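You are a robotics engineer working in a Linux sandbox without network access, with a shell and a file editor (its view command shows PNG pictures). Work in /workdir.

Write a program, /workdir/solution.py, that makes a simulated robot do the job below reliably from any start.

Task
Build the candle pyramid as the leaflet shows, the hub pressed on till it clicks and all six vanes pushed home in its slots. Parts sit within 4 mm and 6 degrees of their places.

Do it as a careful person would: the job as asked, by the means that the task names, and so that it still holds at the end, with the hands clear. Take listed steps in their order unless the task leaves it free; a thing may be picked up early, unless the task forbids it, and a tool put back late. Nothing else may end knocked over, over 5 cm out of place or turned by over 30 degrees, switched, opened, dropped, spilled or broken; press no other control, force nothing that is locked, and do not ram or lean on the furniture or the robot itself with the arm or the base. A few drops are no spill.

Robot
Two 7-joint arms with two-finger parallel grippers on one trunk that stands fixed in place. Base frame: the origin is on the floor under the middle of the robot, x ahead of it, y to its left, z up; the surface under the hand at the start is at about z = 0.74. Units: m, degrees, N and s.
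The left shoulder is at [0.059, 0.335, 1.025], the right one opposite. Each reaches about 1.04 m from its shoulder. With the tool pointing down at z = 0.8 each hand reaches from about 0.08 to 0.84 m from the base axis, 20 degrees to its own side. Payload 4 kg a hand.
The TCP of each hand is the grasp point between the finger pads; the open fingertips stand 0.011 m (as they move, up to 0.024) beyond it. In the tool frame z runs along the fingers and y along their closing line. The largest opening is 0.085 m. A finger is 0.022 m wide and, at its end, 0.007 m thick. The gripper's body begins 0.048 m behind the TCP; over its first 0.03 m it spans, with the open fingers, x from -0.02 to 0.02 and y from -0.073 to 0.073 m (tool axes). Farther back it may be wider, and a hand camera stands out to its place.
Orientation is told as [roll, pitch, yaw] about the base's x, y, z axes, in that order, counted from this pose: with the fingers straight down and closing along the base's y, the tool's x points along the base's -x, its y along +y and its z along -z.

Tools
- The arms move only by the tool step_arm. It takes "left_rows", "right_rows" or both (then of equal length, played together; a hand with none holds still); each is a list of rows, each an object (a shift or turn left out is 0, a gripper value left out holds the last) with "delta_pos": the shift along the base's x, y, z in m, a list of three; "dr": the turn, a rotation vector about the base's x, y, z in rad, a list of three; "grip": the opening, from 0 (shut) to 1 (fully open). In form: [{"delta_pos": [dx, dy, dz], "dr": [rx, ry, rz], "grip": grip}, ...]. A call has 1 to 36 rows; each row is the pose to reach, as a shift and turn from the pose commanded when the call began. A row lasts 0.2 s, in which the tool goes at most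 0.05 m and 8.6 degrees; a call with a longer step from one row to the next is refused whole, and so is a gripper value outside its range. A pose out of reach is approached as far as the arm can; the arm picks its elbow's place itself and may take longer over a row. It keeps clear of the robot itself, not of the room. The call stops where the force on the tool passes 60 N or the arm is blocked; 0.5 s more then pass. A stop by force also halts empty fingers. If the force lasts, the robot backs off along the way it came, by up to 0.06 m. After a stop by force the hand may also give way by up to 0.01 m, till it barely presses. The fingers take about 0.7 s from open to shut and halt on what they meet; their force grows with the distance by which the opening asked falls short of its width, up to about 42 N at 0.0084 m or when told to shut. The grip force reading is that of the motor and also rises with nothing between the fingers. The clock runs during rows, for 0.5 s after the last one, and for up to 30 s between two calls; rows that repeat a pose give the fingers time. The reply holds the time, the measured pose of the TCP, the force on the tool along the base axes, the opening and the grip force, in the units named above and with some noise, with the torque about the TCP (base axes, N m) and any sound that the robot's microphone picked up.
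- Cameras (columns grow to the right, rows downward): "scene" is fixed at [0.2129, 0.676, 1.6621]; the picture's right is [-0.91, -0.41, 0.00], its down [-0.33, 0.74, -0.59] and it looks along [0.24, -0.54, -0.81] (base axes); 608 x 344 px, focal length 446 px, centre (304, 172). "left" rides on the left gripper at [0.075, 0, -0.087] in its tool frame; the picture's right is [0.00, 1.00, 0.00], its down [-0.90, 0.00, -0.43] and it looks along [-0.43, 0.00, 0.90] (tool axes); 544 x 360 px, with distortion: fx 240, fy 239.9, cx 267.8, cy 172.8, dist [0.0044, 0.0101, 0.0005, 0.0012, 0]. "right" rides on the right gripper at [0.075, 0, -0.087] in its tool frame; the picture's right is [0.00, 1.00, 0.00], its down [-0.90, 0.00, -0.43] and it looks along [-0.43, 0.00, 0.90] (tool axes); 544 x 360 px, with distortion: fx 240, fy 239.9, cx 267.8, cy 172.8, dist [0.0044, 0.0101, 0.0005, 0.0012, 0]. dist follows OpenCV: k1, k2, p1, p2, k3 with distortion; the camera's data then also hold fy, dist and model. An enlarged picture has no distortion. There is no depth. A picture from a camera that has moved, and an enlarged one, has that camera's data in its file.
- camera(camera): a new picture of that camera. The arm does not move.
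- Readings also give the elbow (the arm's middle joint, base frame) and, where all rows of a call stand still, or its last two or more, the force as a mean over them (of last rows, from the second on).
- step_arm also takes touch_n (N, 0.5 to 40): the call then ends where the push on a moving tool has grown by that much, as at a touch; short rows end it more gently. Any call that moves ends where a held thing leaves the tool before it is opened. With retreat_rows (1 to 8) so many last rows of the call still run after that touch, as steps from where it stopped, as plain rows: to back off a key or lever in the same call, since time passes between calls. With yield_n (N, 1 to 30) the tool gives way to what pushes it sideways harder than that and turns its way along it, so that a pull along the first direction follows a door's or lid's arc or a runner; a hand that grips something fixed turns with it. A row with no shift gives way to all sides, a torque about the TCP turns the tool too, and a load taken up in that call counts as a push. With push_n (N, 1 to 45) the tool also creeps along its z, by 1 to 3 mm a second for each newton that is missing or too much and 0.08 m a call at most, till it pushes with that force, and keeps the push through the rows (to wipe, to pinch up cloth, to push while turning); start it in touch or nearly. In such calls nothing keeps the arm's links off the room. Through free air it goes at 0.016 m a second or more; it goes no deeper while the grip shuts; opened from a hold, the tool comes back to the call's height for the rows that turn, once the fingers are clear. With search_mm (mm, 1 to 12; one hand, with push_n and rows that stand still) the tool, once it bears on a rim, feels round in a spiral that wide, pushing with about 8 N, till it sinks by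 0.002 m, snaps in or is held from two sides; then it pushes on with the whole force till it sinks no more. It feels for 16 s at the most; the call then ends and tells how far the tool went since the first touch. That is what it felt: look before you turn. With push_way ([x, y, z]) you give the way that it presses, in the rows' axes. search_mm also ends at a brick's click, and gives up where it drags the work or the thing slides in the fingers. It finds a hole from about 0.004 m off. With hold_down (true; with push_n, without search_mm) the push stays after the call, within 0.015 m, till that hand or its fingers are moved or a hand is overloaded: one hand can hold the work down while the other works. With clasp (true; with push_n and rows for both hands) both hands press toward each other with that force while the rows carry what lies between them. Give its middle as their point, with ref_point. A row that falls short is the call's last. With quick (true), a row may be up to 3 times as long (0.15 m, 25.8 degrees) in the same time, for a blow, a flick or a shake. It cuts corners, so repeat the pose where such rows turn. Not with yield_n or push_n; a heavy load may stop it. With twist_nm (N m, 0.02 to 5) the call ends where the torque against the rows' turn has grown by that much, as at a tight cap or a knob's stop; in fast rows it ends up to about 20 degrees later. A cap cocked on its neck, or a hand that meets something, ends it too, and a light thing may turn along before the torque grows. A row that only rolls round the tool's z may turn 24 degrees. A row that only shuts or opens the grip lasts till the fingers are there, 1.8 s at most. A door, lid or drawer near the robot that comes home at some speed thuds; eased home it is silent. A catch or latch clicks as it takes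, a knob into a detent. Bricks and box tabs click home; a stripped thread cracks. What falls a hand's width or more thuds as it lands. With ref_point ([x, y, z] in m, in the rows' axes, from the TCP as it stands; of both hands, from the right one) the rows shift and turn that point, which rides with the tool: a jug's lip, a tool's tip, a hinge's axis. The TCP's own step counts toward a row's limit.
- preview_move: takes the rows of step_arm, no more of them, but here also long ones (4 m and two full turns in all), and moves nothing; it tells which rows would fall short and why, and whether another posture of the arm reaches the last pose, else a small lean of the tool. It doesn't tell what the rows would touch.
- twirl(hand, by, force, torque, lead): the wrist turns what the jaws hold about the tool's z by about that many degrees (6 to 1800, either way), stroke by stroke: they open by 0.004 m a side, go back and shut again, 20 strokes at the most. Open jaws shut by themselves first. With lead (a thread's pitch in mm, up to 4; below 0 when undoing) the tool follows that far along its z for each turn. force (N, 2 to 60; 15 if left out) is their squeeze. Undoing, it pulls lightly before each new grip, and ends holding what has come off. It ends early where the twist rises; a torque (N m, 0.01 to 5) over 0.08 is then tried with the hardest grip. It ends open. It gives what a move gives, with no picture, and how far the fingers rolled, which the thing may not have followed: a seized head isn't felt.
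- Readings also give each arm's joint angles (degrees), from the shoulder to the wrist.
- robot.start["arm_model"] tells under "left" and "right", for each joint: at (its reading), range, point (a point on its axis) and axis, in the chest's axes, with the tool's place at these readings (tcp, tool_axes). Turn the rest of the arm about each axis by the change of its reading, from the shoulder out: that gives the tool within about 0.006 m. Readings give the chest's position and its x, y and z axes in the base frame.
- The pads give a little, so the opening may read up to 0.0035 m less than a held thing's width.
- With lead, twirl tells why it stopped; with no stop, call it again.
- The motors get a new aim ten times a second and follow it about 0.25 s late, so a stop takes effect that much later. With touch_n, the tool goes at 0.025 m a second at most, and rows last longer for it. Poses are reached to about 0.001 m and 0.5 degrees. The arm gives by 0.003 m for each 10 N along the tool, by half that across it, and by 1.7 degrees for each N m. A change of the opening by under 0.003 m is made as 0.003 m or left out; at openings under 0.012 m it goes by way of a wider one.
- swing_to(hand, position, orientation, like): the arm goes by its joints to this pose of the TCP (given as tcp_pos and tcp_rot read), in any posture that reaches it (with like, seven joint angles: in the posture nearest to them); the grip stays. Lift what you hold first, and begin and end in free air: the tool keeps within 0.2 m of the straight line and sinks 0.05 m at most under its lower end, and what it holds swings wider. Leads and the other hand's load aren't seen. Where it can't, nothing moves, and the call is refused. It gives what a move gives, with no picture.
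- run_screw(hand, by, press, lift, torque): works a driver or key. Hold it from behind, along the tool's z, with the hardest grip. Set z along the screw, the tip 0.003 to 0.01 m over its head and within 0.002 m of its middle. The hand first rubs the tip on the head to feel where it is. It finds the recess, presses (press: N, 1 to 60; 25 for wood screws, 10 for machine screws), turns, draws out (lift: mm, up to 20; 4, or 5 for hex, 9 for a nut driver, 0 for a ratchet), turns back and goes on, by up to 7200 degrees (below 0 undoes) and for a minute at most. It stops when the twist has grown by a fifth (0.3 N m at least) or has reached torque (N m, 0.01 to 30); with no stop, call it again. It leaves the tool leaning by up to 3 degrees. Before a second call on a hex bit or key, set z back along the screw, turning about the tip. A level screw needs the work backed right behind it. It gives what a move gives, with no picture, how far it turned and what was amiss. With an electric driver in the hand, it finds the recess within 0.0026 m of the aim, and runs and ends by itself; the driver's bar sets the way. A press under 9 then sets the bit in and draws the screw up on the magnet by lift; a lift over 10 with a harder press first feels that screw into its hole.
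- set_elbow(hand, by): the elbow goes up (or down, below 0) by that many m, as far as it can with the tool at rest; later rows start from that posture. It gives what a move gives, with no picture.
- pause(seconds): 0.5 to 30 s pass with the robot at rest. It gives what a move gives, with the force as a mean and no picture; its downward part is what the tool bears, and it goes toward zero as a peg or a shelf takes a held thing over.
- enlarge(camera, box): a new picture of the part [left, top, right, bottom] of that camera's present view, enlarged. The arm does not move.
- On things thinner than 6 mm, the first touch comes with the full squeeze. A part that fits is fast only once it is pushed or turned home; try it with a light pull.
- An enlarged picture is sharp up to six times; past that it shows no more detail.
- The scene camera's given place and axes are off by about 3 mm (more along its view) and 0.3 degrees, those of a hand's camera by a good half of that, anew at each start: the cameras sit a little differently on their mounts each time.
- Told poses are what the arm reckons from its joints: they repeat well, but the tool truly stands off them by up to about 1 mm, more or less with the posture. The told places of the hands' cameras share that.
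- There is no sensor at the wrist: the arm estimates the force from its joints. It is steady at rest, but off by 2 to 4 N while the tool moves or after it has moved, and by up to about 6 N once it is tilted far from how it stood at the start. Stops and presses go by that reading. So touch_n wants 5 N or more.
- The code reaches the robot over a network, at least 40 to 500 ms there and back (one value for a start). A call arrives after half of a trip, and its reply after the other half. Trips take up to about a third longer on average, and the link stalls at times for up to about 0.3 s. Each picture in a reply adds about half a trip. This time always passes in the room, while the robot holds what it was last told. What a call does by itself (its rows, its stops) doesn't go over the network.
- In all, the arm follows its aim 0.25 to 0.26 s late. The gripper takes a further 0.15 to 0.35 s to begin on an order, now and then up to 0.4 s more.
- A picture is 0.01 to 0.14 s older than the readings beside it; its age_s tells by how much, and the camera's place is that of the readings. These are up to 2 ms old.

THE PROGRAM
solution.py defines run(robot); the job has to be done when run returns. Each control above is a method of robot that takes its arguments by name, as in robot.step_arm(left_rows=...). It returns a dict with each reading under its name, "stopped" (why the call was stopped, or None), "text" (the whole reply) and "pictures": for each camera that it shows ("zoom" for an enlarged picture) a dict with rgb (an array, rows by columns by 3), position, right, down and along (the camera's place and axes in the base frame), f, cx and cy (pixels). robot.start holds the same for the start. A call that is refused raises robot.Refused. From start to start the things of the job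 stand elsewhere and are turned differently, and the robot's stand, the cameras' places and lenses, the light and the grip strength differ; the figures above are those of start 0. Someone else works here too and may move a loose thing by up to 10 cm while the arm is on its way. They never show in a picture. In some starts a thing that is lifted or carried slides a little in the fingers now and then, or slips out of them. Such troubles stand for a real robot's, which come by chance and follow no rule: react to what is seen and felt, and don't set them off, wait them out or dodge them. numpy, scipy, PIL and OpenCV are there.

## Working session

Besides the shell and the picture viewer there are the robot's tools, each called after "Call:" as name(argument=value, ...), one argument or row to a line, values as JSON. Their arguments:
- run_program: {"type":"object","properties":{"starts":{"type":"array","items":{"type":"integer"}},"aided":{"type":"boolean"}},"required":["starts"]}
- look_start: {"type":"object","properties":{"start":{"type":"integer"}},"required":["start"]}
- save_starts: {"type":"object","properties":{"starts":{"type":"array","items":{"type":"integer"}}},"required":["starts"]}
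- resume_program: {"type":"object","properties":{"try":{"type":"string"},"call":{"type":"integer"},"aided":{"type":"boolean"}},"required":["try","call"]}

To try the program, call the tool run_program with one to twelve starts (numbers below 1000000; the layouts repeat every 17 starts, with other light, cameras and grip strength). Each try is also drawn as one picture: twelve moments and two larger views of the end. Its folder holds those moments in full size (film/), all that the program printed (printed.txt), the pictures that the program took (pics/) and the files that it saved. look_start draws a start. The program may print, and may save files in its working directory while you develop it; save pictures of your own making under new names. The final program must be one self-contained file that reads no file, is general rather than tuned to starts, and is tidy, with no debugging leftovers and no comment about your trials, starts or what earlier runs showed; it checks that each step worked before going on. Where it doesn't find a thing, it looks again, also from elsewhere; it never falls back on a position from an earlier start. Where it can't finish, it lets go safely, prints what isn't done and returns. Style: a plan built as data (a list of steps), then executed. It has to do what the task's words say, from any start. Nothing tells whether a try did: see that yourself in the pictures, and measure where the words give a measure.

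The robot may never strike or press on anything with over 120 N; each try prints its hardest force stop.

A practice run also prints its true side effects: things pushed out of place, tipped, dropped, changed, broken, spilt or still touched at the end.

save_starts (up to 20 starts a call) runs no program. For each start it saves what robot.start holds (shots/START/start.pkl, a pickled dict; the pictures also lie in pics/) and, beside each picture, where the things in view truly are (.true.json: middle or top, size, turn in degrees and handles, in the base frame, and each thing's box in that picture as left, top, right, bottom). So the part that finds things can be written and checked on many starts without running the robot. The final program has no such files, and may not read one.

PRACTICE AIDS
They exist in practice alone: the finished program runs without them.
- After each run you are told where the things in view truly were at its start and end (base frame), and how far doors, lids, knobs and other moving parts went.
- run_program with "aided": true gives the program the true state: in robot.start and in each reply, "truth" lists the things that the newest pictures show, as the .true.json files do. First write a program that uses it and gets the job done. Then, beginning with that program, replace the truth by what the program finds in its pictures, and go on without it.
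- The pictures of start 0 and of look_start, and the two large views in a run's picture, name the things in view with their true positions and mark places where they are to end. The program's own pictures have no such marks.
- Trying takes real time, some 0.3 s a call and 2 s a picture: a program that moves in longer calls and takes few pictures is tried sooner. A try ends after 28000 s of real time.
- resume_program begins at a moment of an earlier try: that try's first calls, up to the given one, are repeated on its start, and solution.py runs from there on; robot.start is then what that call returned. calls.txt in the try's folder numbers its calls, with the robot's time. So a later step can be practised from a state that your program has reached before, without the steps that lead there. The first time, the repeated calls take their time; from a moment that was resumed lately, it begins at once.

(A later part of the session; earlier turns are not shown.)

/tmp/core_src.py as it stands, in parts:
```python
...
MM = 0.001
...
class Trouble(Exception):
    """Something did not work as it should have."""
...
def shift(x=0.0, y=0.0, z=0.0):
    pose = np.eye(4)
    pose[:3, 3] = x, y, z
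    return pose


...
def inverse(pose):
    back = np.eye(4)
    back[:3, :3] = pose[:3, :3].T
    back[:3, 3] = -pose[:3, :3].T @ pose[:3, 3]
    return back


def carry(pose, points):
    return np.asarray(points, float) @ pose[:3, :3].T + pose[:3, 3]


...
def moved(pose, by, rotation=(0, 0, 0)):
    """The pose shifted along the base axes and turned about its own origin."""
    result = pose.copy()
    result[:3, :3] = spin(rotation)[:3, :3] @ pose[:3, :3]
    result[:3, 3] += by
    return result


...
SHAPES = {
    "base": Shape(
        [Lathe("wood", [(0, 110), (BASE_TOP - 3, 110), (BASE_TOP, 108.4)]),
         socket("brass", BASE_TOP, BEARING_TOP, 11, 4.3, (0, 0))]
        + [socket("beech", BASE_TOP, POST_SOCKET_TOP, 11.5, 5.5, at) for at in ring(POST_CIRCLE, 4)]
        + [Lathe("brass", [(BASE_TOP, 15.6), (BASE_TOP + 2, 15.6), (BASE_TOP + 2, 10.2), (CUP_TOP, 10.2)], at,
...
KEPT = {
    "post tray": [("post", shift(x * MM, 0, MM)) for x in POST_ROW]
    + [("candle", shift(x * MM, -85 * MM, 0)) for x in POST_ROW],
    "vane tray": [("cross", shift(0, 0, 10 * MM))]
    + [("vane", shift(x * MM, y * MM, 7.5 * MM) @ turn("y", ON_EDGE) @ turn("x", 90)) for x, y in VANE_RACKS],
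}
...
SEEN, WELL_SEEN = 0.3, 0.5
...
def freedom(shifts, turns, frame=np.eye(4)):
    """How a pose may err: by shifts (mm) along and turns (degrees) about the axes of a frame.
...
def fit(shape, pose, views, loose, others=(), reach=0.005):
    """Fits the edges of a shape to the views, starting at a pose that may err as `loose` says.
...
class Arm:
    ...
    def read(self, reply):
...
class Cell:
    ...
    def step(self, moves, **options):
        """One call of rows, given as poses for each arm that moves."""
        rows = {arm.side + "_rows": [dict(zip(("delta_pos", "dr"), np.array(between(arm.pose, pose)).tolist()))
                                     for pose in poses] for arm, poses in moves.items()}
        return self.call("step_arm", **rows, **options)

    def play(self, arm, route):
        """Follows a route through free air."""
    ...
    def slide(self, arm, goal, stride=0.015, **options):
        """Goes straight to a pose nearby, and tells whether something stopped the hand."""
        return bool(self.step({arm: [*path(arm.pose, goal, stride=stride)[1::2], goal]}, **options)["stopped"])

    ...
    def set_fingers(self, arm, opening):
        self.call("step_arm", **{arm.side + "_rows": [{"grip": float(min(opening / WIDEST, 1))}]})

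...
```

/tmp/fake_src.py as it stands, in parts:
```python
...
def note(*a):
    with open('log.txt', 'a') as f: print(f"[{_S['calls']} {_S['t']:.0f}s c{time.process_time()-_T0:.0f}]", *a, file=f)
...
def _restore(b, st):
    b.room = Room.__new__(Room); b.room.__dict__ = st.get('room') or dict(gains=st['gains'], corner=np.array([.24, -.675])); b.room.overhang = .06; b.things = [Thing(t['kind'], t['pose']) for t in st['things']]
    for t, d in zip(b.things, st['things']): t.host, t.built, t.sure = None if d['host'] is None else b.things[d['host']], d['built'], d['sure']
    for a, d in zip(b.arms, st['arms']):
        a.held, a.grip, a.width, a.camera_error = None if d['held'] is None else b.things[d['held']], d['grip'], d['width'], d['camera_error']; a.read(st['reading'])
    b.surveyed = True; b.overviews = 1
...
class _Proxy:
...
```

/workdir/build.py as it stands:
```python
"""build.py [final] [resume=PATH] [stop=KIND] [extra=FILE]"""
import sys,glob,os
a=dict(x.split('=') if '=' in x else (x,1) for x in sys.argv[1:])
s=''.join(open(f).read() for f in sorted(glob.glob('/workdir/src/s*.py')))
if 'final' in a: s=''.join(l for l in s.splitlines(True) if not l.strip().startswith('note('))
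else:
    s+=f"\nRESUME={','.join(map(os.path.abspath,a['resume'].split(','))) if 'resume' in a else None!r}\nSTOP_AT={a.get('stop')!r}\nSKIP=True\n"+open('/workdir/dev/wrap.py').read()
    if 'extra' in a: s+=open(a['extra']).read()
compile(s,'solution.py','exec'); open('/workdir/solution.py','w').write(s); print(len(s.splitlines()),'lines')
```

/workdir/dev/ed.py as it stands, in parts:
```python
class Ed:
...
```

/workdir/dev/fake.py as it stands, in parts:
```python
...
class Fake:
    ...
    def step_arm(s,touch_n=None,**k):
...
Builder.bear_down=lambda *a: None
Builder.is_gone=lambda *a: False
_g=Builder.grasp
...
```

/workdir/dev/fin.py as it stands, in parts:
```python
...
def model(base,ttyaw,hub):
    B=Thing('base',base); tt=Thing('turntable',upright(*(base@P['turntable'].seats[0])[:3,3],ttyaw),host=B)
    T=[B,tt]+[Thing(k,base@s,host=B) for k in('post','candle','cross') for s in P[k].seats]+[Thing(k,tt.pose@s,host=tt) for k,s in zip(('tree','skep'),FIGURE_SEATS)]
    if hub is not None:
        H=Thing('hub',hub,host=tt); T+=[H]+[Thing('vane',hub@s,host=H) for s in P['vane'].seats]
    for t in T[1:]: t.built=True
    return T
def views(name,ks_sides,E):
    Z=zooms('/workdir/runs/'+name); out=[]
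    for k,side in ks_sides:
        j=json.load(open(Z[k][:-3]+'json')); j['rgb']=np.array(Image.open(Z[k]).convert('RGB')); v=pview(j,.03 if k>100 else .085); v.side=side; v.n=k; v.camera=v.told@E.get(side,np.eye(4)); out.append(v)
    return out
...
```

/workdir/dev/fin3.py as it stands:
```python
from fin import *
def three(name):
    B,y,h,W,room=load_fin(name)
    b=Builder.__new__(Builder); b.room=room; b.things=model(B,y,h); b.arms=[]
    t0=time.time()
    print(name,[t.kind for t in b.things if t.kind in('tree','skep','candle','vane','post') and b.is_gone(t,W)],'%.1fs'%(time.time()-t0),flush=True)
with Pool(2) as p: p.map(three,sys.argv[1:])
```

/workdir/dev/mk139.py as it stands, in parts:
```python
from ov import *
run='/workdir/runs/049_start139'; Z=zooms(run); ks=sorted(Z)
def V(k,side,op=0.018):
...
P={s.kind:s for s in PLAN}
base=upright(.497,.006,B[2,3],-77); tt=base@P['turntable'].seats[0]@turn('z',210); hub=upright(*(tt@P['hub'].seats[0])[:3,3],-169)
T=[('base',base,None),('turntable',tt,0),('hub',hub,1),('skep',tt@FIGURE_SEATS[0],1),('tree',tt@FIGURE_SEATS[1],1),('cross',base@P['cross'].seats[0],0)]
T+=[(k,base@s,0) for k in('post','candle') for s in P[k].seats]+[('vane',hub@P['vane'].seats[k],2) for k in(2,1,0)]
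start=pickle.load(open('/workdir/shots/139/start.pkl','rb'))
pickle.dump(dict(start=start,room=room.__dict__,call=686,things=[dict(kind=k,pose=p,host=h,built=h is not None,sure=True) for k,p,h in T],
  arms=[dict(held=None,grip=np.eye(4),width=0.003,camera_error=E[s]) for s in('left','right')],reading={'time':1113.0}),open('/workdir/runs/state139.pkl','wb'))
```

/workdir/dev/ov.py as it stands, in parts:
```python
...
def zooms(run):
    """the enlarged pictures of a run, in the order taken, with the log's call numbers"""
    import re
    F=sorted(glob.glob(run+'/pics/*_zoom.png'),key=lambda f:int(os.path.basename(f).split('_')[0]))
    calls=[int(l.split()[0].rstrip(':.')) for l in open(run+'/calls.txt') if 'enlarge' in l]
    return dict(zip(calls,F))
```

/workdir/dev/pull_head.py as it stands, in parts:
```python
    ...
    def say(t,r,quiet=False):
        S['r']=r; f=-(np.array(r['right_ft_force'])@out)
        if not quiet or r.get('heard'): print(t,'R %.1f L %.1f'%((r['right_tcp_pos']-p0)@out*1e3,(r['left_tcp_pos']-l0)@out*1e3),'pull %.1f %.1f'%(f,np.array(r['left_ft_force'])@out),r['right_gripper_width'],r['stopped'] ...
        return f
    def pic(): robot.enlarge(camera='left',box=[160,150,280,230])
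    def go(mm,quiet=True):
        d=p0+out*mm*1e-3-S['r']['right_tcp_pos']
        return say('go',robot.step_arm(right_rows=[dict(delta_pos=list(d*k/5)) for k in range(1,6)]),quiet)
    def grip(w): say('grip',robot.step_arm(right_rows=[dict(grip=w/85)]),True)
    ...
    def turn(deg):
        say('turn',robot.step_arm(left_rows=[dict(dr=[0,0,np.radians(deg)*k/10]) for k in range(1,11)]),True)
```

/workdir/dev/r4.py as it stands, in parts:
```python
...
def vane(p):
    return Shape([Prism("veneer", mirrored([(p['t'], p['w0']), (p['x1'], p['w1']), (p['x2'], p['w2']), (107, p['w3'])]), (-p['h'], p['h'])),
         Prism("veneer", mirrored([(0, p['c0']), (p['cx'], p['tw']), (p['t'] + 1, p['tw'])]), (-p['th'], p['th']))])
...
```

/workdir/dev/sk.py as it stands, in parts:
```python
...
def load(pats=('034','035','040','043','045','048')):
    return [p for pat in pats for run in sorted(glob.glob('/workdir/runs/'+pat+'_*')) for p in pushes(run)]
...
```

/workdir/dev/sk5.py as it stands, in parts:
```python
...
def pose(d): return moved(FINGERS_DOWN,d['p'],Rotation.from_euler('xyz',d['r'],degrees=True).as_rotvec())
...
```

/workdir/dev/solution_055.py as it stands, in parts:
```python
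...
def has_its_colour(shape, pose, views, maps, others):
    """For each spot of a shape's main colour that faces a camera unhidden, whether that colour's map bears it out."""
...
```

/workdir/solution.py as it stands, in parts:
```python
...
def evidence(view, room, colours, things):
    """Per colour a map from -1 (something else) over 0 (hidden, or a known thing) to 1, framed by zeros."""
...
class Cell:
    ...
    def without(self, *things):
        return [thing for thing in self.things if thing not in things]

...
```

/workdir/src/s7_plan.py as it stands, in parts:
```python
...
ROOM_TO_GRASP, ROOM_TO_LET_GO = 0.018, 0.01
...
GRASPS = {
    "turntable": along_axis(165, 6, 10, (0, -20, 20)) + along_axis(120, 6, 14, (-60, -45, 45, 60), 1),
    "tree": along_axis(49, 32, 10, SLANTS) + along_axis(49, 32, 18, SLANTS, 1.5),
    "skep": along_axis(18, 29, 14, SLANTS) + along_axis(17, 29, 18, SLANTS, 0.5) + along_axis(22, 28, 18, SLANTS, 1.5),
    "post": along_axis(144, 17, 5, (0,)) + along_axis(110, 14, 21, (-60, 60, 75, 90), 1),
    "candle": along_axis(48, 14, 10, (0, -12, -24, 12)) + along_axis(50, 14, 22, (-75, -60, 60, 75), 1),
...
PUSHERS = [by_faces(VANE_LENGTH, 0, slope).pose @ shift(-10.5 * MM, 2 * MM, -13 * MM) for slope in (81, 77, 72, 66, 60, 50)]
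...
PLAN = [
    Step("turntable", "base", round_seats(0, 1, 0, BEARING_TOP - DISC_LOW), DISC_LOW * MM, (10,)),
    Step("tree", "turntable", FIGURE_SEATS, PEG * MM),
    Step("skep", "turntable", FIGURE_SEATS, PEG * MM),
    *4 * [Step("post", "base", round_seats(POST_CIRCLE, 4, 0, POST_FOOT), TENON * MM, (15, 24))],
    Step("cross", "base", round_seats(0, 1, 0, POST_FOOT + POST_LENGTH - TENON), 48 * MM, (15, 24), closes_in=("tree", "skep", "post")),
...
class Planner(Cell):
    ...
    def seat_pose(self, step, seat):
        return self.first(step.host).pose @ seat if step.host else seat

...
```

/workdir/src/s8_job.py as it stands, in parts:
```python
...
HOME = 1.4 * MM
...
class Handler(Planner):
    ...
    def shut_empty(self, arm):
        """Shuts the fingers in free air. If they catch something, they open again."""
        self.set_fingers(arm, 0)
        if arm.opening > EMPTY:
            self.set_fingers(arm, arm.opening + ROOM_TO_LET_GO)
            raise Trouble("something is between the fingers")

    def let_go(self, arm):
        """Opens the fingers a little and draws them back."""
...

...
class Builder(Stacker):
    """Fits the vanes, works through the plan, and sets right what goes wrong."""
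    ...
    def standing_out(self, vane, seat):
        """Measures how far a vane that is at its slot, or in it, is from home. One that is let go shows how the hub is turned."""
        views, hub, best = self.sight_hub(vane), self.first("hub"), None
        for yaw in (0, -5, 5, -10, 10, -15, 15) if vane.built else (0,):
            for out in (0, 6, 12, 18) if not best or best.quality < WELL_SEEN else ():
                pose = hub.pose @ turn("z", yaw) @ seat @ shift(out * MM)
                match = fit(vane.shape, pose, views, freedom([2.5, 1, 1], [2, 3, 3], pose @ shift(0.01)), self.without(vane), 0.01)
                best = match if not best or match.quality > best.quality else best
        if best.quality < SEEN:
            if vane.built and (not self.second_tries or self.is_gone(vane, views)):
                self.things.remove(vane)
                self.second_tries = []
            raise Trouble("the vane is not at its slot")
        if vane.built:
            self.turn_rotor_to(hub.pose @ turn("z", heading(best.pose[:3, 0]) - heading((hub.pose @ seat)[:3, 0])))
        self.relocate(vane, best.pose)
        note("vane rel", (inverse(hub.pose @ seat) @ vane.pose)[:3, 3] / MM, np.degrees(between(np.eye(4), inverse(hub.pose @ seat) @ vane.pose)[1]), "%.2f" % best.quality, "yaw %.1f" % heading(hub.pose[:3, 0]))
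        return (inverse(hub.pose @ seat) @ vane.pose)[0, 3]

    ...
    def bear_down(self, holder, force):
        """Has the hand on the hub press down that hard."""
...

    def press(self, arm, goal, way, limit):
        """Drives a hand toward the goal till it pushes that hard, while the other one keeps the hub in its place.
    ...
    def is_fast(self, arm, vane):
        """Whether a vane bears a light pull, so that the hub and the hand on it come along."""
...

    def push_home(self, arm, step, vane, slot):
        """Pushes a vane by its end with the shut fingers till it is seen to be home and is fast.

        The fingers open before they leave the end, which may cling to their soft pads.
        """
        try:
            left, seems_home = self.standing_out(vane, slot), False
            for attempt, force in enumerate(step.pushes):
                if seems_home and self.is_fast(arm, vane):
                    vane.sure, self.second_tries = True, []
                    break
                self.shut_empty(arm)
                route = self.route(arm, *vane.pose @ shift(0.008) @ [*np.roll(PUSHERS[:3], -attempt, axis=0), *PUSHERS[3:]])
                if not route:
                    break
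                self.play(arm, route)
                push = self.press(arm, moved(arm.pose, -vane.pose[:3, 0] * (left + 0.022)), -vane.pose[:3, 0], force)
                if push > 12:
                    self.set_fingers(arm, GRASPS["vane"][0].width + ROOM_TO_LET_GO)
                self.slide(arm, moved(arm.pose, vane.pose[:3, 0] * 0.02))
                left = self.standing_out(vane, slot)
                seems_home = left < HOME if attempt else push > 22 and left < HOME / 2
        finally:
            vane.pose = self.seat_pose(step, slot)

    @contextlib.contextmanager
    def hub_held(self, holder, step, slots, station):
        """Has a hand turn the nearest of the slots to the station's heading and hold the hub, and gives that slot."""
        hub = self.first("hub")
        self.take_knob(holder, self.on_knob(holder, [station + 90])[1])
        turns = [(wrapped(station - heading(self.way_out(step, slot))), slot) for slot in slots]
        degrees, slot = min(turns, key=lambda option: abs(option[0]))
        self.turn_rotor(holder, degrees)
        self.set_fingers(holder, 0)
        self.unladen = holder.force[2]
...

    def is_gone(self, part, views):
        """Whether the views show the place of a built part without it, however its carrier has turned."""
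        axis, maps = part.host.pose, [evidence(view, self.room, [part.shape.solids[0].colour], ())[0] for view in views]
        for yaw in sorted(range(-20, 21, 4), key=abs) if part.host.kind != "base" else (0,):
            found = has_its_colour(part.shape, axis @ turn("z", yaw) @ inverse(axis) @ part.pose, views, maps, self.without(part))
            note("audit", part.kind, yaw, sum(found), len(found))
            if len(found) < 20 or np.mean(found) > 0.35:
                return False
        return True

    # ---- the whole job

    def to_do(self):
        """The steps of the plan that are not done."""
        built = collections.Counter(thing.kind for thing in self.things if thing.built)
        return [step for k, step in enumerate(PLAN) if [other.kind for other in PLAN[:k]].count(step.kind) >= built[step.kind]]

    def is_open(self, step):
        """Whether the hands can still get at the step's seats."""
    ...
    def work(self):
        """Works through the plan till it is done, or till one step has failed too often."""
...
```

```bash
cd /workdir/dev && sed -e 's/049_start139/055_start156/; s/shots\/139/shots\/156/; s/state139/state156/; s/call=686/call=593/; s/1113.0/1014.6/' -e "s/upright(.497,.006/upright(.4965,.006/; s/turn('z',210)/turn('z',218)/; s/,-169)/,-160)/; s/for k in(2,1,0)\]/for k in(4,5,0)]/" mk139.py > mk156.py
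python3 - <<'EOF'
s=open('/workdir/dev/mk156.py').read()
s=s.replace("start=pickle.load","""L={k:p for k,p,h in pickle.load(open('/workdir/dev/lay/lay3.pkl','rb'))}; n=len(T)
T+=[(k,L[k],None) for k in('vane tray','post tray','leaflet')]
T+=[(k,L['vane tray']@p,n) for k,p in KEPT['vane tray'] if k=='vane' and carry(L['vane tray']@p,SHAPES[k].middle)[0]<.345]
print([(k,carry(p,SHAPES[k].middle).round(3).tolist()) for k,p,h in T if k in('vane','skep')])
start=pickle.load""").replace("built=h is not None","built=h is not None and h!=n")
open('/workdir/dev/mk156.py','w').write(s)
EOF
python3 mk156.py
cat > exp2.py <<'EOF'

# ---- dev hook: go on from the clinging vane
def run(robot):
    st = pickle.load(open('/workdir/runs/state156.pkl', 'rb')); st['reading'] = {k: v for k, v in robot.start.items() if k != 'pictures'}
    _S['start'] = st['start']; _S['calls'] = st['call']; _S['last'] = st['reading']
    b = Builder(_Proxy(robot, st['start'])); _restore(b, st)
    try:
        holder, arm = b.arms; step, vane = PLAN[-1], b.things[16]; slot = step.seats[0]
        b.anchor, b.unladen, b.second_tries, vane.sure = holder.pose, -1.0, [(arm, step, vane, slot, -160)], False
        b.set_fingers(arm, 0.013); b.slide(arm, moved(arm.pose, vane.pose[:3, 0] * 0.02))
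        b.standing_out(vane, slot); b.is_fast(arm, vane); b.push_home(arm, step, vane, slot)
        b.bear_down(holder, 0); b.let_go(holder); b.work()
    except SystemExit: pass
    except Exception: note(traceback.format_exc()); print(traceback.format_exc().splitlines()[-1][-150:])
    finally: pickle.dump(_S['fits'], open('fits.pkl', 'wb')); note('END')
EOF
cd .. && python3 build.py stop=next extra=dev/exp2.py; cd dev; grep -q "_isf" fake.py || sed -i 's/^Builder.is_gone=lambda \*a: False/Builder.is_gone=lambda *a: False\n_isf=Builder.is_fast\nBuilder.is_fast=lambda *a: _isf(*a) or True/' fake.py; (timeout 500 python3 fake.py L3 L5 L0 L4 > /tmp/fake_out.txt 2>&1 &)
```

```text
[0.4958 0.0051 0.7411] {'left': array([-0.3281, -0.0547, -4.8764,  0.036 ,  0.0496,  0.0121]), 'right': array([-0.6582,  0.0825,  4.8387, -0.0134, -0.1425,  0.0147])}
[('skep', [0.473, 0.025, 0.806]), ('vane', [0.508, 0.071, 0.962]), ('vane', [0.446, 0.049, 0.962]), ('vane', [0.434, -0.017, 0.962]), ('vane', [0.323, -0.355, 0.772]), ('vane', [0.28, -0.337, 0.772]), ('vane', [0.328, -0.222, 0.772])]
2725 lines
```

Call:
resume_program(
  try="055_start156",
  call=593,
)

```text
start 156: the program ran to its end; ended at 1191 s after 144 calls; force stops 0; side effects: none; picture: runs/062_start156/film.png
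truly, at the start (base frame, m): pyramid base middle [0.495, 0.006, 0.758], turned -77.0 degrees; pyramid turntable middle [0.473, 0.504, 0.844], turned -161.0 degrees; skep figure middle [0.261, 0.115, 0.762], turned -126.0 degrees; apple tree figure middle [0.555, 0.347, 0.767], turned -42.0 degrees; turned post middle [0.419, 0.419, 0.844], turned -94.0 degrees; beeswax candle middle [0.334, 0.425, 0.79], turned -94.0 degrees; turned post middle [0.414, 0.355, 0.844], turned -94.0 degrees; beeswax candle middle [0.329, 0.361, 0.79], turned -94.0 degrees; turned post middle [0.409, 0.291, 0.844], turned -94.0 degrees; beeswax candle middle [0.325, 0.297, 0.79], turned -94.0 degrees; turned post middle [0.405, 0.227, 0.844], turned -94.0 degrees; beeswax candle middle [0.32, 0.233, 0.79], turned -94.0 degrees; pyramid cross middle [0.465, -0.389, 0.77], turned -113.0 degrees; pyramid vane middle [0.415, -0.257, 0.771], turned -113.0 degrees; pyramid vane middle [0.366, -0.373, 0.771], turned -113.0 degrees; pyramid vane middle [0.371, -0.239, 0.771], turned -113.0 degrees
truly, at the end (base frame, m): pyramid base middle [0.497, 0.006, 0.758], turned -77.0 degrees; pyramid turntable middle [0.497, 0.006, 0.862], turned -109.0 degrees; skep figure middle [0.507, 0.034, 0.805], turned -5.0 degrees; apple tree figure middle [0.487, -0.022, 0.816], turned 110.0 degrees; turned post middle [0.563, 0.022, 0.845], turned -76.0 degrees; beeswax candle middle [0.544, 0.082, 0.793], turned -31.0 degrees; turned post middle [0.482, 0.072, 0.845], turned -77.0 degrees; beeswax candle middle [0.45, -0.07, 0.793], turned 133.0 degrees; turned post middle [0.431, -0.01, 0.845], turned -77.0 degrees; beeswax candle middle [0.421, 0.053, 0.793], turned 163.0 degrees; turned post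 middle [0.513, -0.06, 0.845], turned -47.0 degrees; pyramid cross middle [0.497, 0.006, 0.925], turned -76.0 degrees; pyramid vane middle [0.563, 0.019, 0.961], turned 11.0 degrees; pyramid vane middle [0.519, 0.069, 0.961], turned 71.0 degrees; pyramid vane middle [0.454, 0.058, 0.96], turned 130.0 degrees; pyramid vane middle [0.323, -0.354, 0.771], turned -113.0 degrees
```

```bash
cd /workdir; cat /tmp/fake_out.txt; grep -E "TUG|vane rel|TROUBLE|STEP|press|Error" runs/061_start156/log.txt | awk '/press/{p=$0;next}{if(p)print p;p="";print}' | cut -c1-150
```

```text
L3 ok sim 1183s cpu 53s grasps 20
L5 ok sim 1172s cpu 58s grasps 19
L0 ok sim 1164s cpu 41s grasps 19
    1x skep: the skep has to be grasped anew: drag < fetch < carry_out < work < trial < 
L4 ok sim 1154s cpu 50s grasps 19grep: runs/061_start156/log.txt: No such file or directory
```

```bash
cd /workdir; grep -E "TUG|vane rel|TROUBLE|STEP|press|Error" runs/062_start156/log.txt | awk '/press/{p=$0;next}{if(p)print p;p="";print}' | cut -c1-150; grep -c TUG runs/fake_startL3/log.txt; grep -B2 -A1 TUG runs/062_start156/log.txt | cut -c1-140
```

```text
[597 1017s c0] vane rel [-0.22 -0.26 -0.11] [ 1.01 -0.4   0.4 ] 0.78 yaw -159.0
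[602 1024s c0] TUG True -0.0 mm 0.0032 [ 3.1  3.3 -2.2] [-2.6  0.9 15.6]
[607 1028s c1] vane rel [ 0.01 -0.17  0.28] [ 0.69 -0.24  0.23] 0.77 yaw -158.5
[619 1042s c1] press 13.9 mm 35.0 N side 5.8 hub [ 1.2  1.1 -0. ] down 11
[624 1046s c2] vane rel [-0.18 -0.58  0.23] [ 1.12 -0.26  0.26] 0.67 yaw -152.9
[629 1054s c2] TUG True 0.2 mm 0.0032 [ 2.9  3.4 -1.8] [-3.7 -0.6 14.6]
[636 1064s c2] ===== STEP vane
[684 1133s c6] press 4.8 mm 10.4 N side 2.2 hub [0.8 1.  0. ] down 15
[687 1134s c7] vane rel [15.16 -0.55  0.31] [ 0.35 -0.21  0.5 ] 0.56 yaw 132.3
[691 1139s c7] press -3.3 mm 8.7 N side 2.0 hub [-2.1 -1.5 -0. ] down 14
[694 1141s c7] vane rel [ 7.03 -0.05  0.35] [0.81 0.58 0.05] 0.66 yaw 131.4
[703 1151s c7] press -0.1 mm 25.3 N side 1.2 hub [-1.4 -0.2 -0. ] down 11
[708 1156s c8] vane rel [ 1.56 -0.1  -0.46] [ 1.12 -0.38  0.39] 0.74 yaw 131.4
[721 1171s c8] press 16.2 mm 34.6 N side 4.1 hub [ 0.4  0.7 -0. ] down 8
[726 1175s c9] vane rel [ 0.39 -0.24 -0.3 ] [ 0.83 -0.29  0.3 ] 0.69 yaw 131.0
[731 1182s c9] TUG True -0.5 mm 0.0032 [ 5.   3.4 -1. ] [-4.2  0.1 15. ]
[737 1191s c9] ===== STEP vane
6
[601 1023s c0] . step_arm right 1 0.0  [0.3926, -0.0497, 0.9769] [-44.8, 5.1, -165.3] F [0.1, 2.7, -1.3] w 0.0032 q [-19  27 -39 113 -40  48
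[602 1024s c0] . step_arm right 5   [0.3917, -0.0502, 0.9767] [-44.6, 5.1, -165.4] F [3.1, 3.3, -2.2] w 0.0032 q [-19  26 -39 113 -40  48  2
[602 1024s c0] TUG True -0.0 mm 0.0032 [ 3.1  3.3 -2.2] [-2.6  0.9 15.6]
[603 1026s c0] . step_arm right 5   [0.3927, -0.0499, 0.9772] [-44.7, 5.0, -165.2] F [-0.2, 1.8, -1.8] w 0.0032 q [-19  27 -39 112 -40  48  
--
[628 1052s c2] . step_arm right 1 0.0  [0.3978, -0.0618, 0.9767] [-45.4, 8.2, -162.0] F [0.0, 0.5, -1.1] w 0.0032 q [-22  28 -40 112 -39  49
[629 1054s c2] . step_arm right 5   [0.3966, -0.0632, 0.9765] [-45.3, 8.3, -162.0] F [2.9, 3.4, -1.8] w 0.0032 q [-22  28 -40 112 -39  49  3
[629 1054s c2] TUG True 0.2 mm 0.0032 [ 2.9  3.4 -1.8] [-3.7 -0.6 14.6]
[630 1055s c2] . step_arm right 5   [0.398, -0.0619, 0.9767] [-45.2, 8.2, -161.9] F [0.3, 0.2, -1.7] w 0.0032 q [-21  28 -40 112 -39  49  34
--
[730 1181s c9] . step_arm right 1 0.0  [0.3846, -0.0288, 0.9767] [-44.6, 5.3, -175.3] F [1.0, 1.6, 0.4] w 0.0032 q [-10  20 -30 120 -55  41 
[731 1182s c9] . step_arm right 5   [0.3836, -0.0299, 0.9764] [-44.5, 5.3, -175.3] F [5.0, 3.4, -1.0] w 0.0032 q [-10  20 -30 120 -55  41  3
[731 1182s c9] TUG True -0.5 mm 0.0032 [ 5.   3.4 -1. ] [-4.2  0.1 15. ]
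[732 1184s c9] . step_arm right 5   [0.3846, -0.0293, 0.9765] [-44.5, 5.2, -175.2] F [0.4, 1.8, -0.3] w 0.0032 q [-10  20 -30 120 -54  41  3
```

```bash
cd /workdir && cp dev/pull_head.py solution.py; cat >> solution.py <<'EOF'
    from scipy.spatial.transform import Rotation
    Y=Rotation.from_euler('xyz',robot.start['right_tcp_rot'],degrees=True).as_matrix()[:,1]
    F=lambda h='right': np.array(S['r'][h+'_ft_force'])
    rel=lambda: (np.array(S['r']['right_tcp_pos'])-S['r']['left_tcp_pos'])@out*1e3
    def mv(d,n=4): say('',robot.step_arm(right_rows=[dict(delta_pos=list(d*k/n)) for k in range(1,n+1)]),True)
    def test(name,more):
        f0,g0=F(),F('left'); grip(0); r0=rel()
        def p(t): print(name,t,'slid %.1f pull %.1f/%.1f side %.1f/%.1f'%(rel()-r0,-(F()-f0)@out,(F('left')-g0)@out,(F()-f0)@Y,-(F('left')-g0)@Y),S['r']['right_gripper_width'],S['r']['stopped'] or '')
        p('shut'); s=(F()-f0)@Y
        mv(out*0.003); p('tug')
        for k in range(3): mv(Y*np.sign(s)*0.001); p('side')
        for k in range(more):
            mv(out*0.003); p('more')
            if rel()-r0>3.5 or -(F()-f0)@out>16: break
        pic(); grip(13)
    grip(13); go(-14); mv(Y*0.002); test('loose',0); go(15)
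    turn(59); go(-14); test('older',7)
EOF
```

```text
(no output)
```

Call:
resume_program(
  try="055_start156",
  call=593,
)

```text
start 156: the program ran to its end; ended at 1047 s after 23 calls; force stops 0; side effects: advent hub is still touched; picture: runs/063_start156/film.png
truly, at the start (base frame, m): pyramid base middle [0.495, 0.006, 0.758], turned -77.0 degrees; pyramid turntable middle [0.473, 0.504, 0.844], turned -161.0 degrees; skep figure middle [0.261, 0.115, 0.762], turned -126.0 degrees; apple tree figure middle [0.555, 0.347, 0.767], turned -42.0 degrees; turned post middle [0.419, 0.419, 0.844], turned -94.0 degrees; beeswax candle middle [0.334, 0.425, 0.79], turned -94.0 degrees; turned post middle [0.414, 0.355, 0.844], turned -94.0 degrees; beeswax candle middle [0.329, 0.361, 0.79], turned -94.0 degrees; turned post middle [0.409, 0.291, 0.844], turned -94.0 degrees; beeswax candle middle [0.325, 0.297, 0.79], turned -94.0 degrees; turned post middle [0.405, 0.227, 0.844], turned -94.0 degrees; beeswax candle middle [0.32, 0.233, 0.79], turned -94.0 degrees; pyramid cross middle [0.465, -0.389, 0.77], turned -113.0 degrees; pyramid vane middle [0.415, -0.257, 0.771], turned -113.0 degrees; pyramid vane middle [0.366, -0.373, 0.771], turned -113.0 degrees; pyramid vane middle [0.371, -0.239, 0.771], turned -113.0 degrees
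truly, at the end (base frame, m): pyramid base middle [0.496, 0.006, 0.758], turned -77.0 degrees; pyramid turntable middle [0.497, 0.006, 0.862], turned 16.0 degrees; skep figure middle [0.468, -0.003, 0.805], turned 120.0 degrees; turned post middle [0.563, 0.022, 0.845], turned -76.0 degrees; beeswax candle middle [0.543, 0.082, 0.793], turned -31.0 degrees; turned post middle [0.481, 0.072, 0.845], turned -77.0 degrees; beeswax candle middle [0.45, -0.07, 0.793], turned 133.0 degrees; turned post middle [0.431, -0.01, 0.845], turned -77.0 degrees; beeswax candle middle [0.421, 0.053, 0.793], turned 163.0 degrees; turned post middle [0.512, -0.06, 0.845], turned -47.0 degrees; beeswax candle middle [0.573, -0.041, 0.793], turned -62.0 degrees; pyramid cross middle [0.497, 0.006, 0.926], turned -77.0 degrees; pyramid vane middle [0.448, 0.049, 0.961], turned 139.0 degrees; pyramid vane middle [0.43, -0.019, 0.961], turned -160.0 degrees; pyramid vane middle [0.485, -0.064, 0.959], turned -101.0 degrees; pyramid vane middle [0.323, -0.354, 0.771], turned -113.0 degrees
loose shut slid 0.0 pull -0.0/0.3 side -1.6/-0.1 0.0032 
loose tug slid 2.5 pull 0.5/1.0 side -1.8/0.1 0.0032 
loose side slid 3.0 pull 0.6/1.0 side -1.1/0.7 0.0032 
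loose side slid 3.2 pull -1.2/0.4 side -0.8/0.2 0.0029 
loose side slid 3.1 pull -1.5/-0.2 side 0.1/0.7 0.0032 
older shut slid 0.0 pull -0.5/-0.1 side -1.1/-0.7 0.0032 
older tug slid 0.1 pull 2.7/1.2 side -0.6/-0.5 0.0029 
older side slid 0.1 pull 2.7/1.3 side -0.6/-0.6 0.0029 
older side slid 0.1 pull 3.1/1.3 side 1.5/-0.5 0.0032 
older side slid 0.2 pull 3.2/1.3 side 1.4/-0.5 0.0032 
older more slid 0.0 pull 6.6/3.4 side 2.0/-0.6 0.0032 
older more slid 2.0 pull 7.9/4.2 side 2.1/0.4 0.0032 
older more slid 5.5 pull 6.1/3.7 side 3.2/0.7 0.0032
```

```bash
cd /workdir && cp dev/pull_head.py solution.py; cat >> solution.py <<'EOF'
    F=lambda h='right': np.array(S['r'][h+'_ft_force'])
    rel=lambda: (np.array(S['r']['right_tcp_pos'])-S['r']['left_tcp_pos'])@out*1e3
    def mv(d,l=0): say('',robot.step_arm(right_rows=[dict(delta_pos=list(out*d*k/3000)) for k in (1,2,3)],left_rows=[dict(delta_pos=list(out*l*k/3000)) for k in (1,2,3)]),True); print('%.1f:%.0f'%(rel()-r0,(F()-f0)@out),end=' ')
    def regrip(): grip(13); grip(0)
    grip(13); go(-16); grip(0); f0,r0=F(),rel()
    def cycle(n,limit):
        print('\nout',end=' '); 
        for k in range(n): mv(2)
        print('\nin',end=' '); gl=gr=0
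        for k in range(18):
            hard=(F()-f0)@out>3; mv(-1.5,1.5*hard); gl+=1.5*hard; gr+=1.5*hard
            if (F()-f0)@out>limit: break
        print('\nease',end=' '); mv(gr+1.5,-gl)
    cycle(4,8); cycle(3,24)
    print('\nout',end=' ')
    for k in range(7): mv(2)
EOF
```

```text
(no output)
```

Call:
resume_program(
  try="055_start156",
  call=593,
)

```text
start 156: the program ran to its end; ended at 1066 s after 42 calls; force stops 0; side effects: advent hub is still touched; advent vane2 is still touched; picture: runs/064_start156/film.png
truly, at the start (base frame, m): pyramid base middle [0.495, 0.006, 0.758], turned -77.0 degrees; pyramid turntable middle [0.473, 0.504, 0.844], turned -161.0 degrees; skep figure middle [0.261, 0.115, 0.762], turned -126.0 degrees; apple tree figure middle [0.555, 0.347, 0.767], turned -42.0 degrees; turned post middle [0.419, 0.419, 0.844], turned -94.0 degrees; beeswax candle middle [0.334, 0.425, 0.79], turned -94.0 degrees; turned post middle [0.414, 0.355, 0.844], turned -94.0 degrees; beeswax candle middle [0.329, 0.361, 0.79], turned -94.0 degrees; turned post middle [0.409, 0.291, 0.844], turned -94.0 degrees; beeswax candle middle [0.325, 0.297, 0.79], turned -94.0 degrees; turned post middle [0.405, 0.227, 0.844], turned -94.0 degrees; beeswax candle middle [0.32, 0.233, 0.79], turned -94.0 degrees; pyramid cross middle [0.465, -0.389, 0.77], turned -113.0 degrees; pyramid vane middle [0.415, -0.257, 0.771], turned -113.0 degrees; pyramid vane middle [0.366, -0.373, 0.771], turned -113.0 degrees; pyramid vane middle [0.371, -0.239, 0.771], turned -113.0 degrees
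truly, at the end (base frame, m): pyramid base middle [0.497, 0.006, 0.758], turned -77.0 degrees; pyramid turntable middle [0.498, 0.006, 0.862], turned -40.0 degrees; skep figure middle [0.474, 0.025, 0.805], turned 64.0 degrees; turned post middle [0.563, 0.022, 0.845], turned -76.0 degrees; beeswax candle middle [0.543, 0.082, 0.793], turned -31.0 degrees; turned post middle [0.481, 0.072, 0.845], turned -77.0 degrees; beeswax candle middle [0.45, -0.07, 0.793], turned 133.0 degrees; turned post middle [0.431, -0.01, 0.845], turned -77.0 degrees; beeswax candle middle [0.421, 0.053, 0.793], turned 163.0 degrees; turned post middle [0.513, -0.06, 0.845], turned -47.0 degrees; beeswax candle middle [0.573, -0.041, 0.793], turned -62.0 degrees; pyramid cross middle [0.498, 0.006, 0.926], turned -77.0 degrees; pyramid vane middle [0.51, 0.071, 0.961], turned 80.0 degrees; pyramid vane middle [0.448, 0.047, 0.961], turned 140.0 degrees; pyramid vane middle [0.424, -0.022, 0.963], turned -160.0 degrees; pyramid vane middle [0.323, -0.354, 0.771], turned -113.0 degrees

out 0.9:-1 2.6:-1 5.0:-2 7.1:-2 
in 6.9:-1 5.0:-1 3.4:-1 1.9:-1 0.6:-0 -0.1:1 -0.4:2 -0.2:4 -0.3:7 -0.3:10 
ease -0.2:2 
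out 0.1:0 0.7:-2 2.6:-2 
in 1.7:-0 0.3:-0 0.0:2 -0.1:4 -0.1:6 -0.5:9 -0.3:12 -0.4:13 -0.5:16 -0.8:19 -1.1:21 -1.4:22 -1.8:24 
ease -0.9:-1 
out -0.8:-3 1.6:-2 3.6:-2 5.8:-2 8.4:-1 9.9:-1 11.9:-1
```

```bash
cd /workdir/dev && python3 - <<'EOF'
from ed import Ed
import shutil
shutil.copy('/tmp/src_055/s7_plan.py','/workdir/src/s7_plan.py'); shutil.copy('/tmp/src_055/s8_job.py','/workdir/src/s8_job.py')
with Ed('s8') as r:
    r('''        if best.quality < SEEN:
            raise Trouble("the vane is not at its slot")
''','''        if best.quality < SEEN:
            if vane.built and (not self.second_tries or self.is_gone(vane, views)):
                self.things.remove(vane)
                self.second_tries = []
            raise Trouble("the vane is not at its slot")
''')
p='/workdir/src/s8_job.py'; s=open(p).read()
a=s.index("    def push_home("); b=s.index("    @contextlib.contextmanager\n    def hub_held")
s=s[:a]+'''    def push_home(self, arm, step, vane, slot):
        """Pushes a vane by its end with the shut fingers till it is measured to be home.

        The fingers open before they leave the end, which may cling to their soft pads.
        """
        try:
            left = self.standing_out(vane, slot)
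            for attempt, force in enumerate(step.pushes):
                self.shut_empty(arm)
                route = self.route(arm, *vane.pose @ shift(0.008) @ [*np.roll(PUSHERS[:3], -attempt, axis=0), *PUSHERS[3:]])
                if not route:
                    break
                self.play(arm, route)
                push = self.press(arm, moved(arm.pose, -vane.pose[:3, 0] * (left + 0.022)), -vane.pose[:3, 0], force)
                if push > 12:
                    self.set_fingers(arm, GRASPS["vane"][0].width + ROOM_TO_LET_GO)
                self.slide(arm, moved(arm.pose, vane.pose[:3, 0] * 0.02))
                before, left = left, self.standing_out(vane, slot)
                if push > 22 and (left < 0.0005 or (attempt and before - 0.0004 < left < HOME)):
                    break
        finally:
            vane.pose = self.seat_pose(step, slot)
        if left < HOME:
            vane.sure, self.second_tries = True, []

'''+s[b:]
open(p,'w').write(s)
EOF
cat > fin5.py <<'EOF'
from fin import *
def five(name):
    B,y,h,E,last,r=pickle.load(open('/tmp/fin_%s.pkl'%name,'rb')); ks=sorted(zooms('/workdir/runs/'+name)); o=[name[4:]]
    W4=views(name,last,E)
    for W in (W4,):
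        h=fit(SHAPES['hub'],h,W,freedom([2,2,1],[1,1,1],h),[],.005).pose; T=model(B,y,h); d=[]
        for t in T:
            if t.kind=='vane':
                m=max((fit(t.shape,t.pose@shift(x*MM),W,freedom([2.5,1,1],[2,3,3],t.pose@shift(.01)),[q for q in T if q is not t],.007) for x in (0,5)),key=lambda m:m.quality)
                d.append('%5.1f(%.2f)'%((inverse(t.pose)@m.pose)[0,3]/MM,m.quality))
        o+=d
    print(' '.join(o),flush=True)
with Pool(2) as p: p.map(five,sys.argv[1:])
EOF
timeout 400 python3 fin5.py $(ls /tmp/fin_0*.pkl | sed 's/.*fin_//;s/.pkl//')
```

```text
start126   0.5(0.56)  -0.0(0.63)  -0.2(0.68)   0.1(0.67)  -0.2(0.51)  -1.6(0.59)
start119   0.4(0.69)   0.9(0.62)   1.2(0.63)   0.7(0.70)  -0.1(0.70)   0.3(0.61)
start128  -0.1(0.71)  -0.1(0.62)  -0.7(0.70)   0.2(0.71)  -0.5(0.70)  -0.2(0.60)
start120   0.2(0.59)   0.1(0.70)  -0.4(0.73)   0.4(0.64)   0.1(0.66)  -0.1(0.60)
start129   0.8(0.76)   0.2(0.65)   0.6(0.75)   0.9(0.71)  -0.5(0.61)   1.1(0.67)
start122  -0.9(0.56)   1.0(0.62)   0.8(0.75)   0.4(0.69)   0.4(0.58)   1.3(0.64)
start131  -0.3(0.62)  -0.6(0.62)  -0.1(0.76)   0.6(0.67)  -0.5(0.58)  -0.2(0.53)
start144  -0.3(0.67)   0.5(0.56)  -1.0(0.68)  -0.4(0.69)   0.2(0.71)  -0.3(0.61)
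start135   0.3(0.67)  -0.3(0.68)   0.1(0.84)  -0.0(0.66)   0.3(0.70)   0.0(0.65)
start147  -0.2(0.56)  -0.2(0.65)   0.3(0.70)   0.9(0.59)   0.1(0.52)   1.0(0.67)
start139  -0.1(0.61)   0.1(0.73)  -0.2(0.75)  -0.2(0.59)   0.5(0.66)   0.6(0.59)
start149   0.1(0.70)   1.6(0.67)  -0.0(0.74)   0.6(0.72)   0.2(0.68)   0.1(0.68)
start150  -0.1(0.57)  -0.4(0.63)  -0.2(0.86)  -0.2(0.74)  -0.2(0.76)  -0.1(0.62)
start153   1.3(0.65)   1.7(0.70)   0.3(0.75)   0.2(0.63)   0.2(0.71)   0.5(0.55)
start151  -0.5(0.63)  -0.3(0.63)   1.0(0.69)   1.1(0.64)   1.0(0.48)   0.7(0.50)
start154   0.3(0.62)   0.7(0.70)   0.6(0.77)  -0.3(0.64)  -0.1(0.65)   0.4(0.70)
start152   0.5(0.50)   0.1(0.57)   1.7(0.58)   2.5(0.47)   0.1(0.64)   0.6(0.53)
start155   0.3(0.70)   0.0(0.80)   0.4(0.78)  -0.1(0.65)  -0.1(0.61)   0.6(0.76)
start156   0.4(0.67)   0.8(0.74)  -0.4(0.10)   0.2(0.71)   0.1(0.64)   0.4(0.58)
start159   0.6(0.69)   0.6(0.55)   0.9(0.71)   1.8(0.72)  -0.4(0.61)   0.1(0.64)
start157  -0.5(0.69)  -0.1(0.62)  -0.2(0.83)   0.0(0.84)  -0.3(0.71)  -0.4(0.59)
start160   1.2(0.61)   0.1(0.64)  -0.2(0.67)   0.5(0.78)  -0.3(0.67)   0.2(0.58)
start158  -0.1(0.67)   0.3(0.73)  -0.3(0.75)  -0.1(0.63)   0.2(0.62)   0.4(0.68)
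```

```bash
cd /workdir/dev && python3 - <<'EOF'
p='/workdir/src/s8_job.py'; s=open(p).read()
a=s.index("    def is_gone("); b=s.index("    # ---- the whole job")
s=s[:a]+'''    def is_gone(self, part, views):
        """Whether the views show the place of a built part without its colour or its edges, however its carrier has turned."""
        axis, maps = part.host.pose, [evidence(view, self.room, [part.shape.solids[0].colour], ())[0] for view in views]
        for yaw in sorted(range(-20, 21, 4), key=abs) if part.host.kind != "base" else (0,):
            pose = axis @ turn("z", yaw) @ inverse(axis) @ part.pose
            found = has_its_colour(part.shape, pose, views, maps, self.without(part))
            if len(found) < 20 or np.mean(found) > 0.35:
                match = fit(part.shape, pose, views, freedom([2] * 3, [2] * 3, pose), self.without(part), 0.007)
                if match.count < 60 or match.quality > 0.27:
                    return False
        return True

'''+s[b:]
open(p,'w').write(s)
EOF
sed -i '/^_isf=/d;/^Builder.is_fast/d' fake.py
timeout 300 python3 fin3.py $(ls /tmp/fin_0*.pkl | sed 's/.*fin_//;s/.pkl//') | grep -v "\[\]"; timeout 200 python3 fake.py L3 L5; cd ..; python3 build.py final && cp solution.py dev/solution_065.py && cp -r src /tmp/src_065; diff dev/solution_055.py solution.py | grep -c '^[<>]'; python3 -c "import solution"
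```

```text
049_start139 ['skep'] 3.7s
055_start156 ['vane'] 4.7s
L3 ok sim 1841s cpu 65s grasps 20
L5 ok sim 1807s cpu 63s grasps 19
2572 lines
51
```

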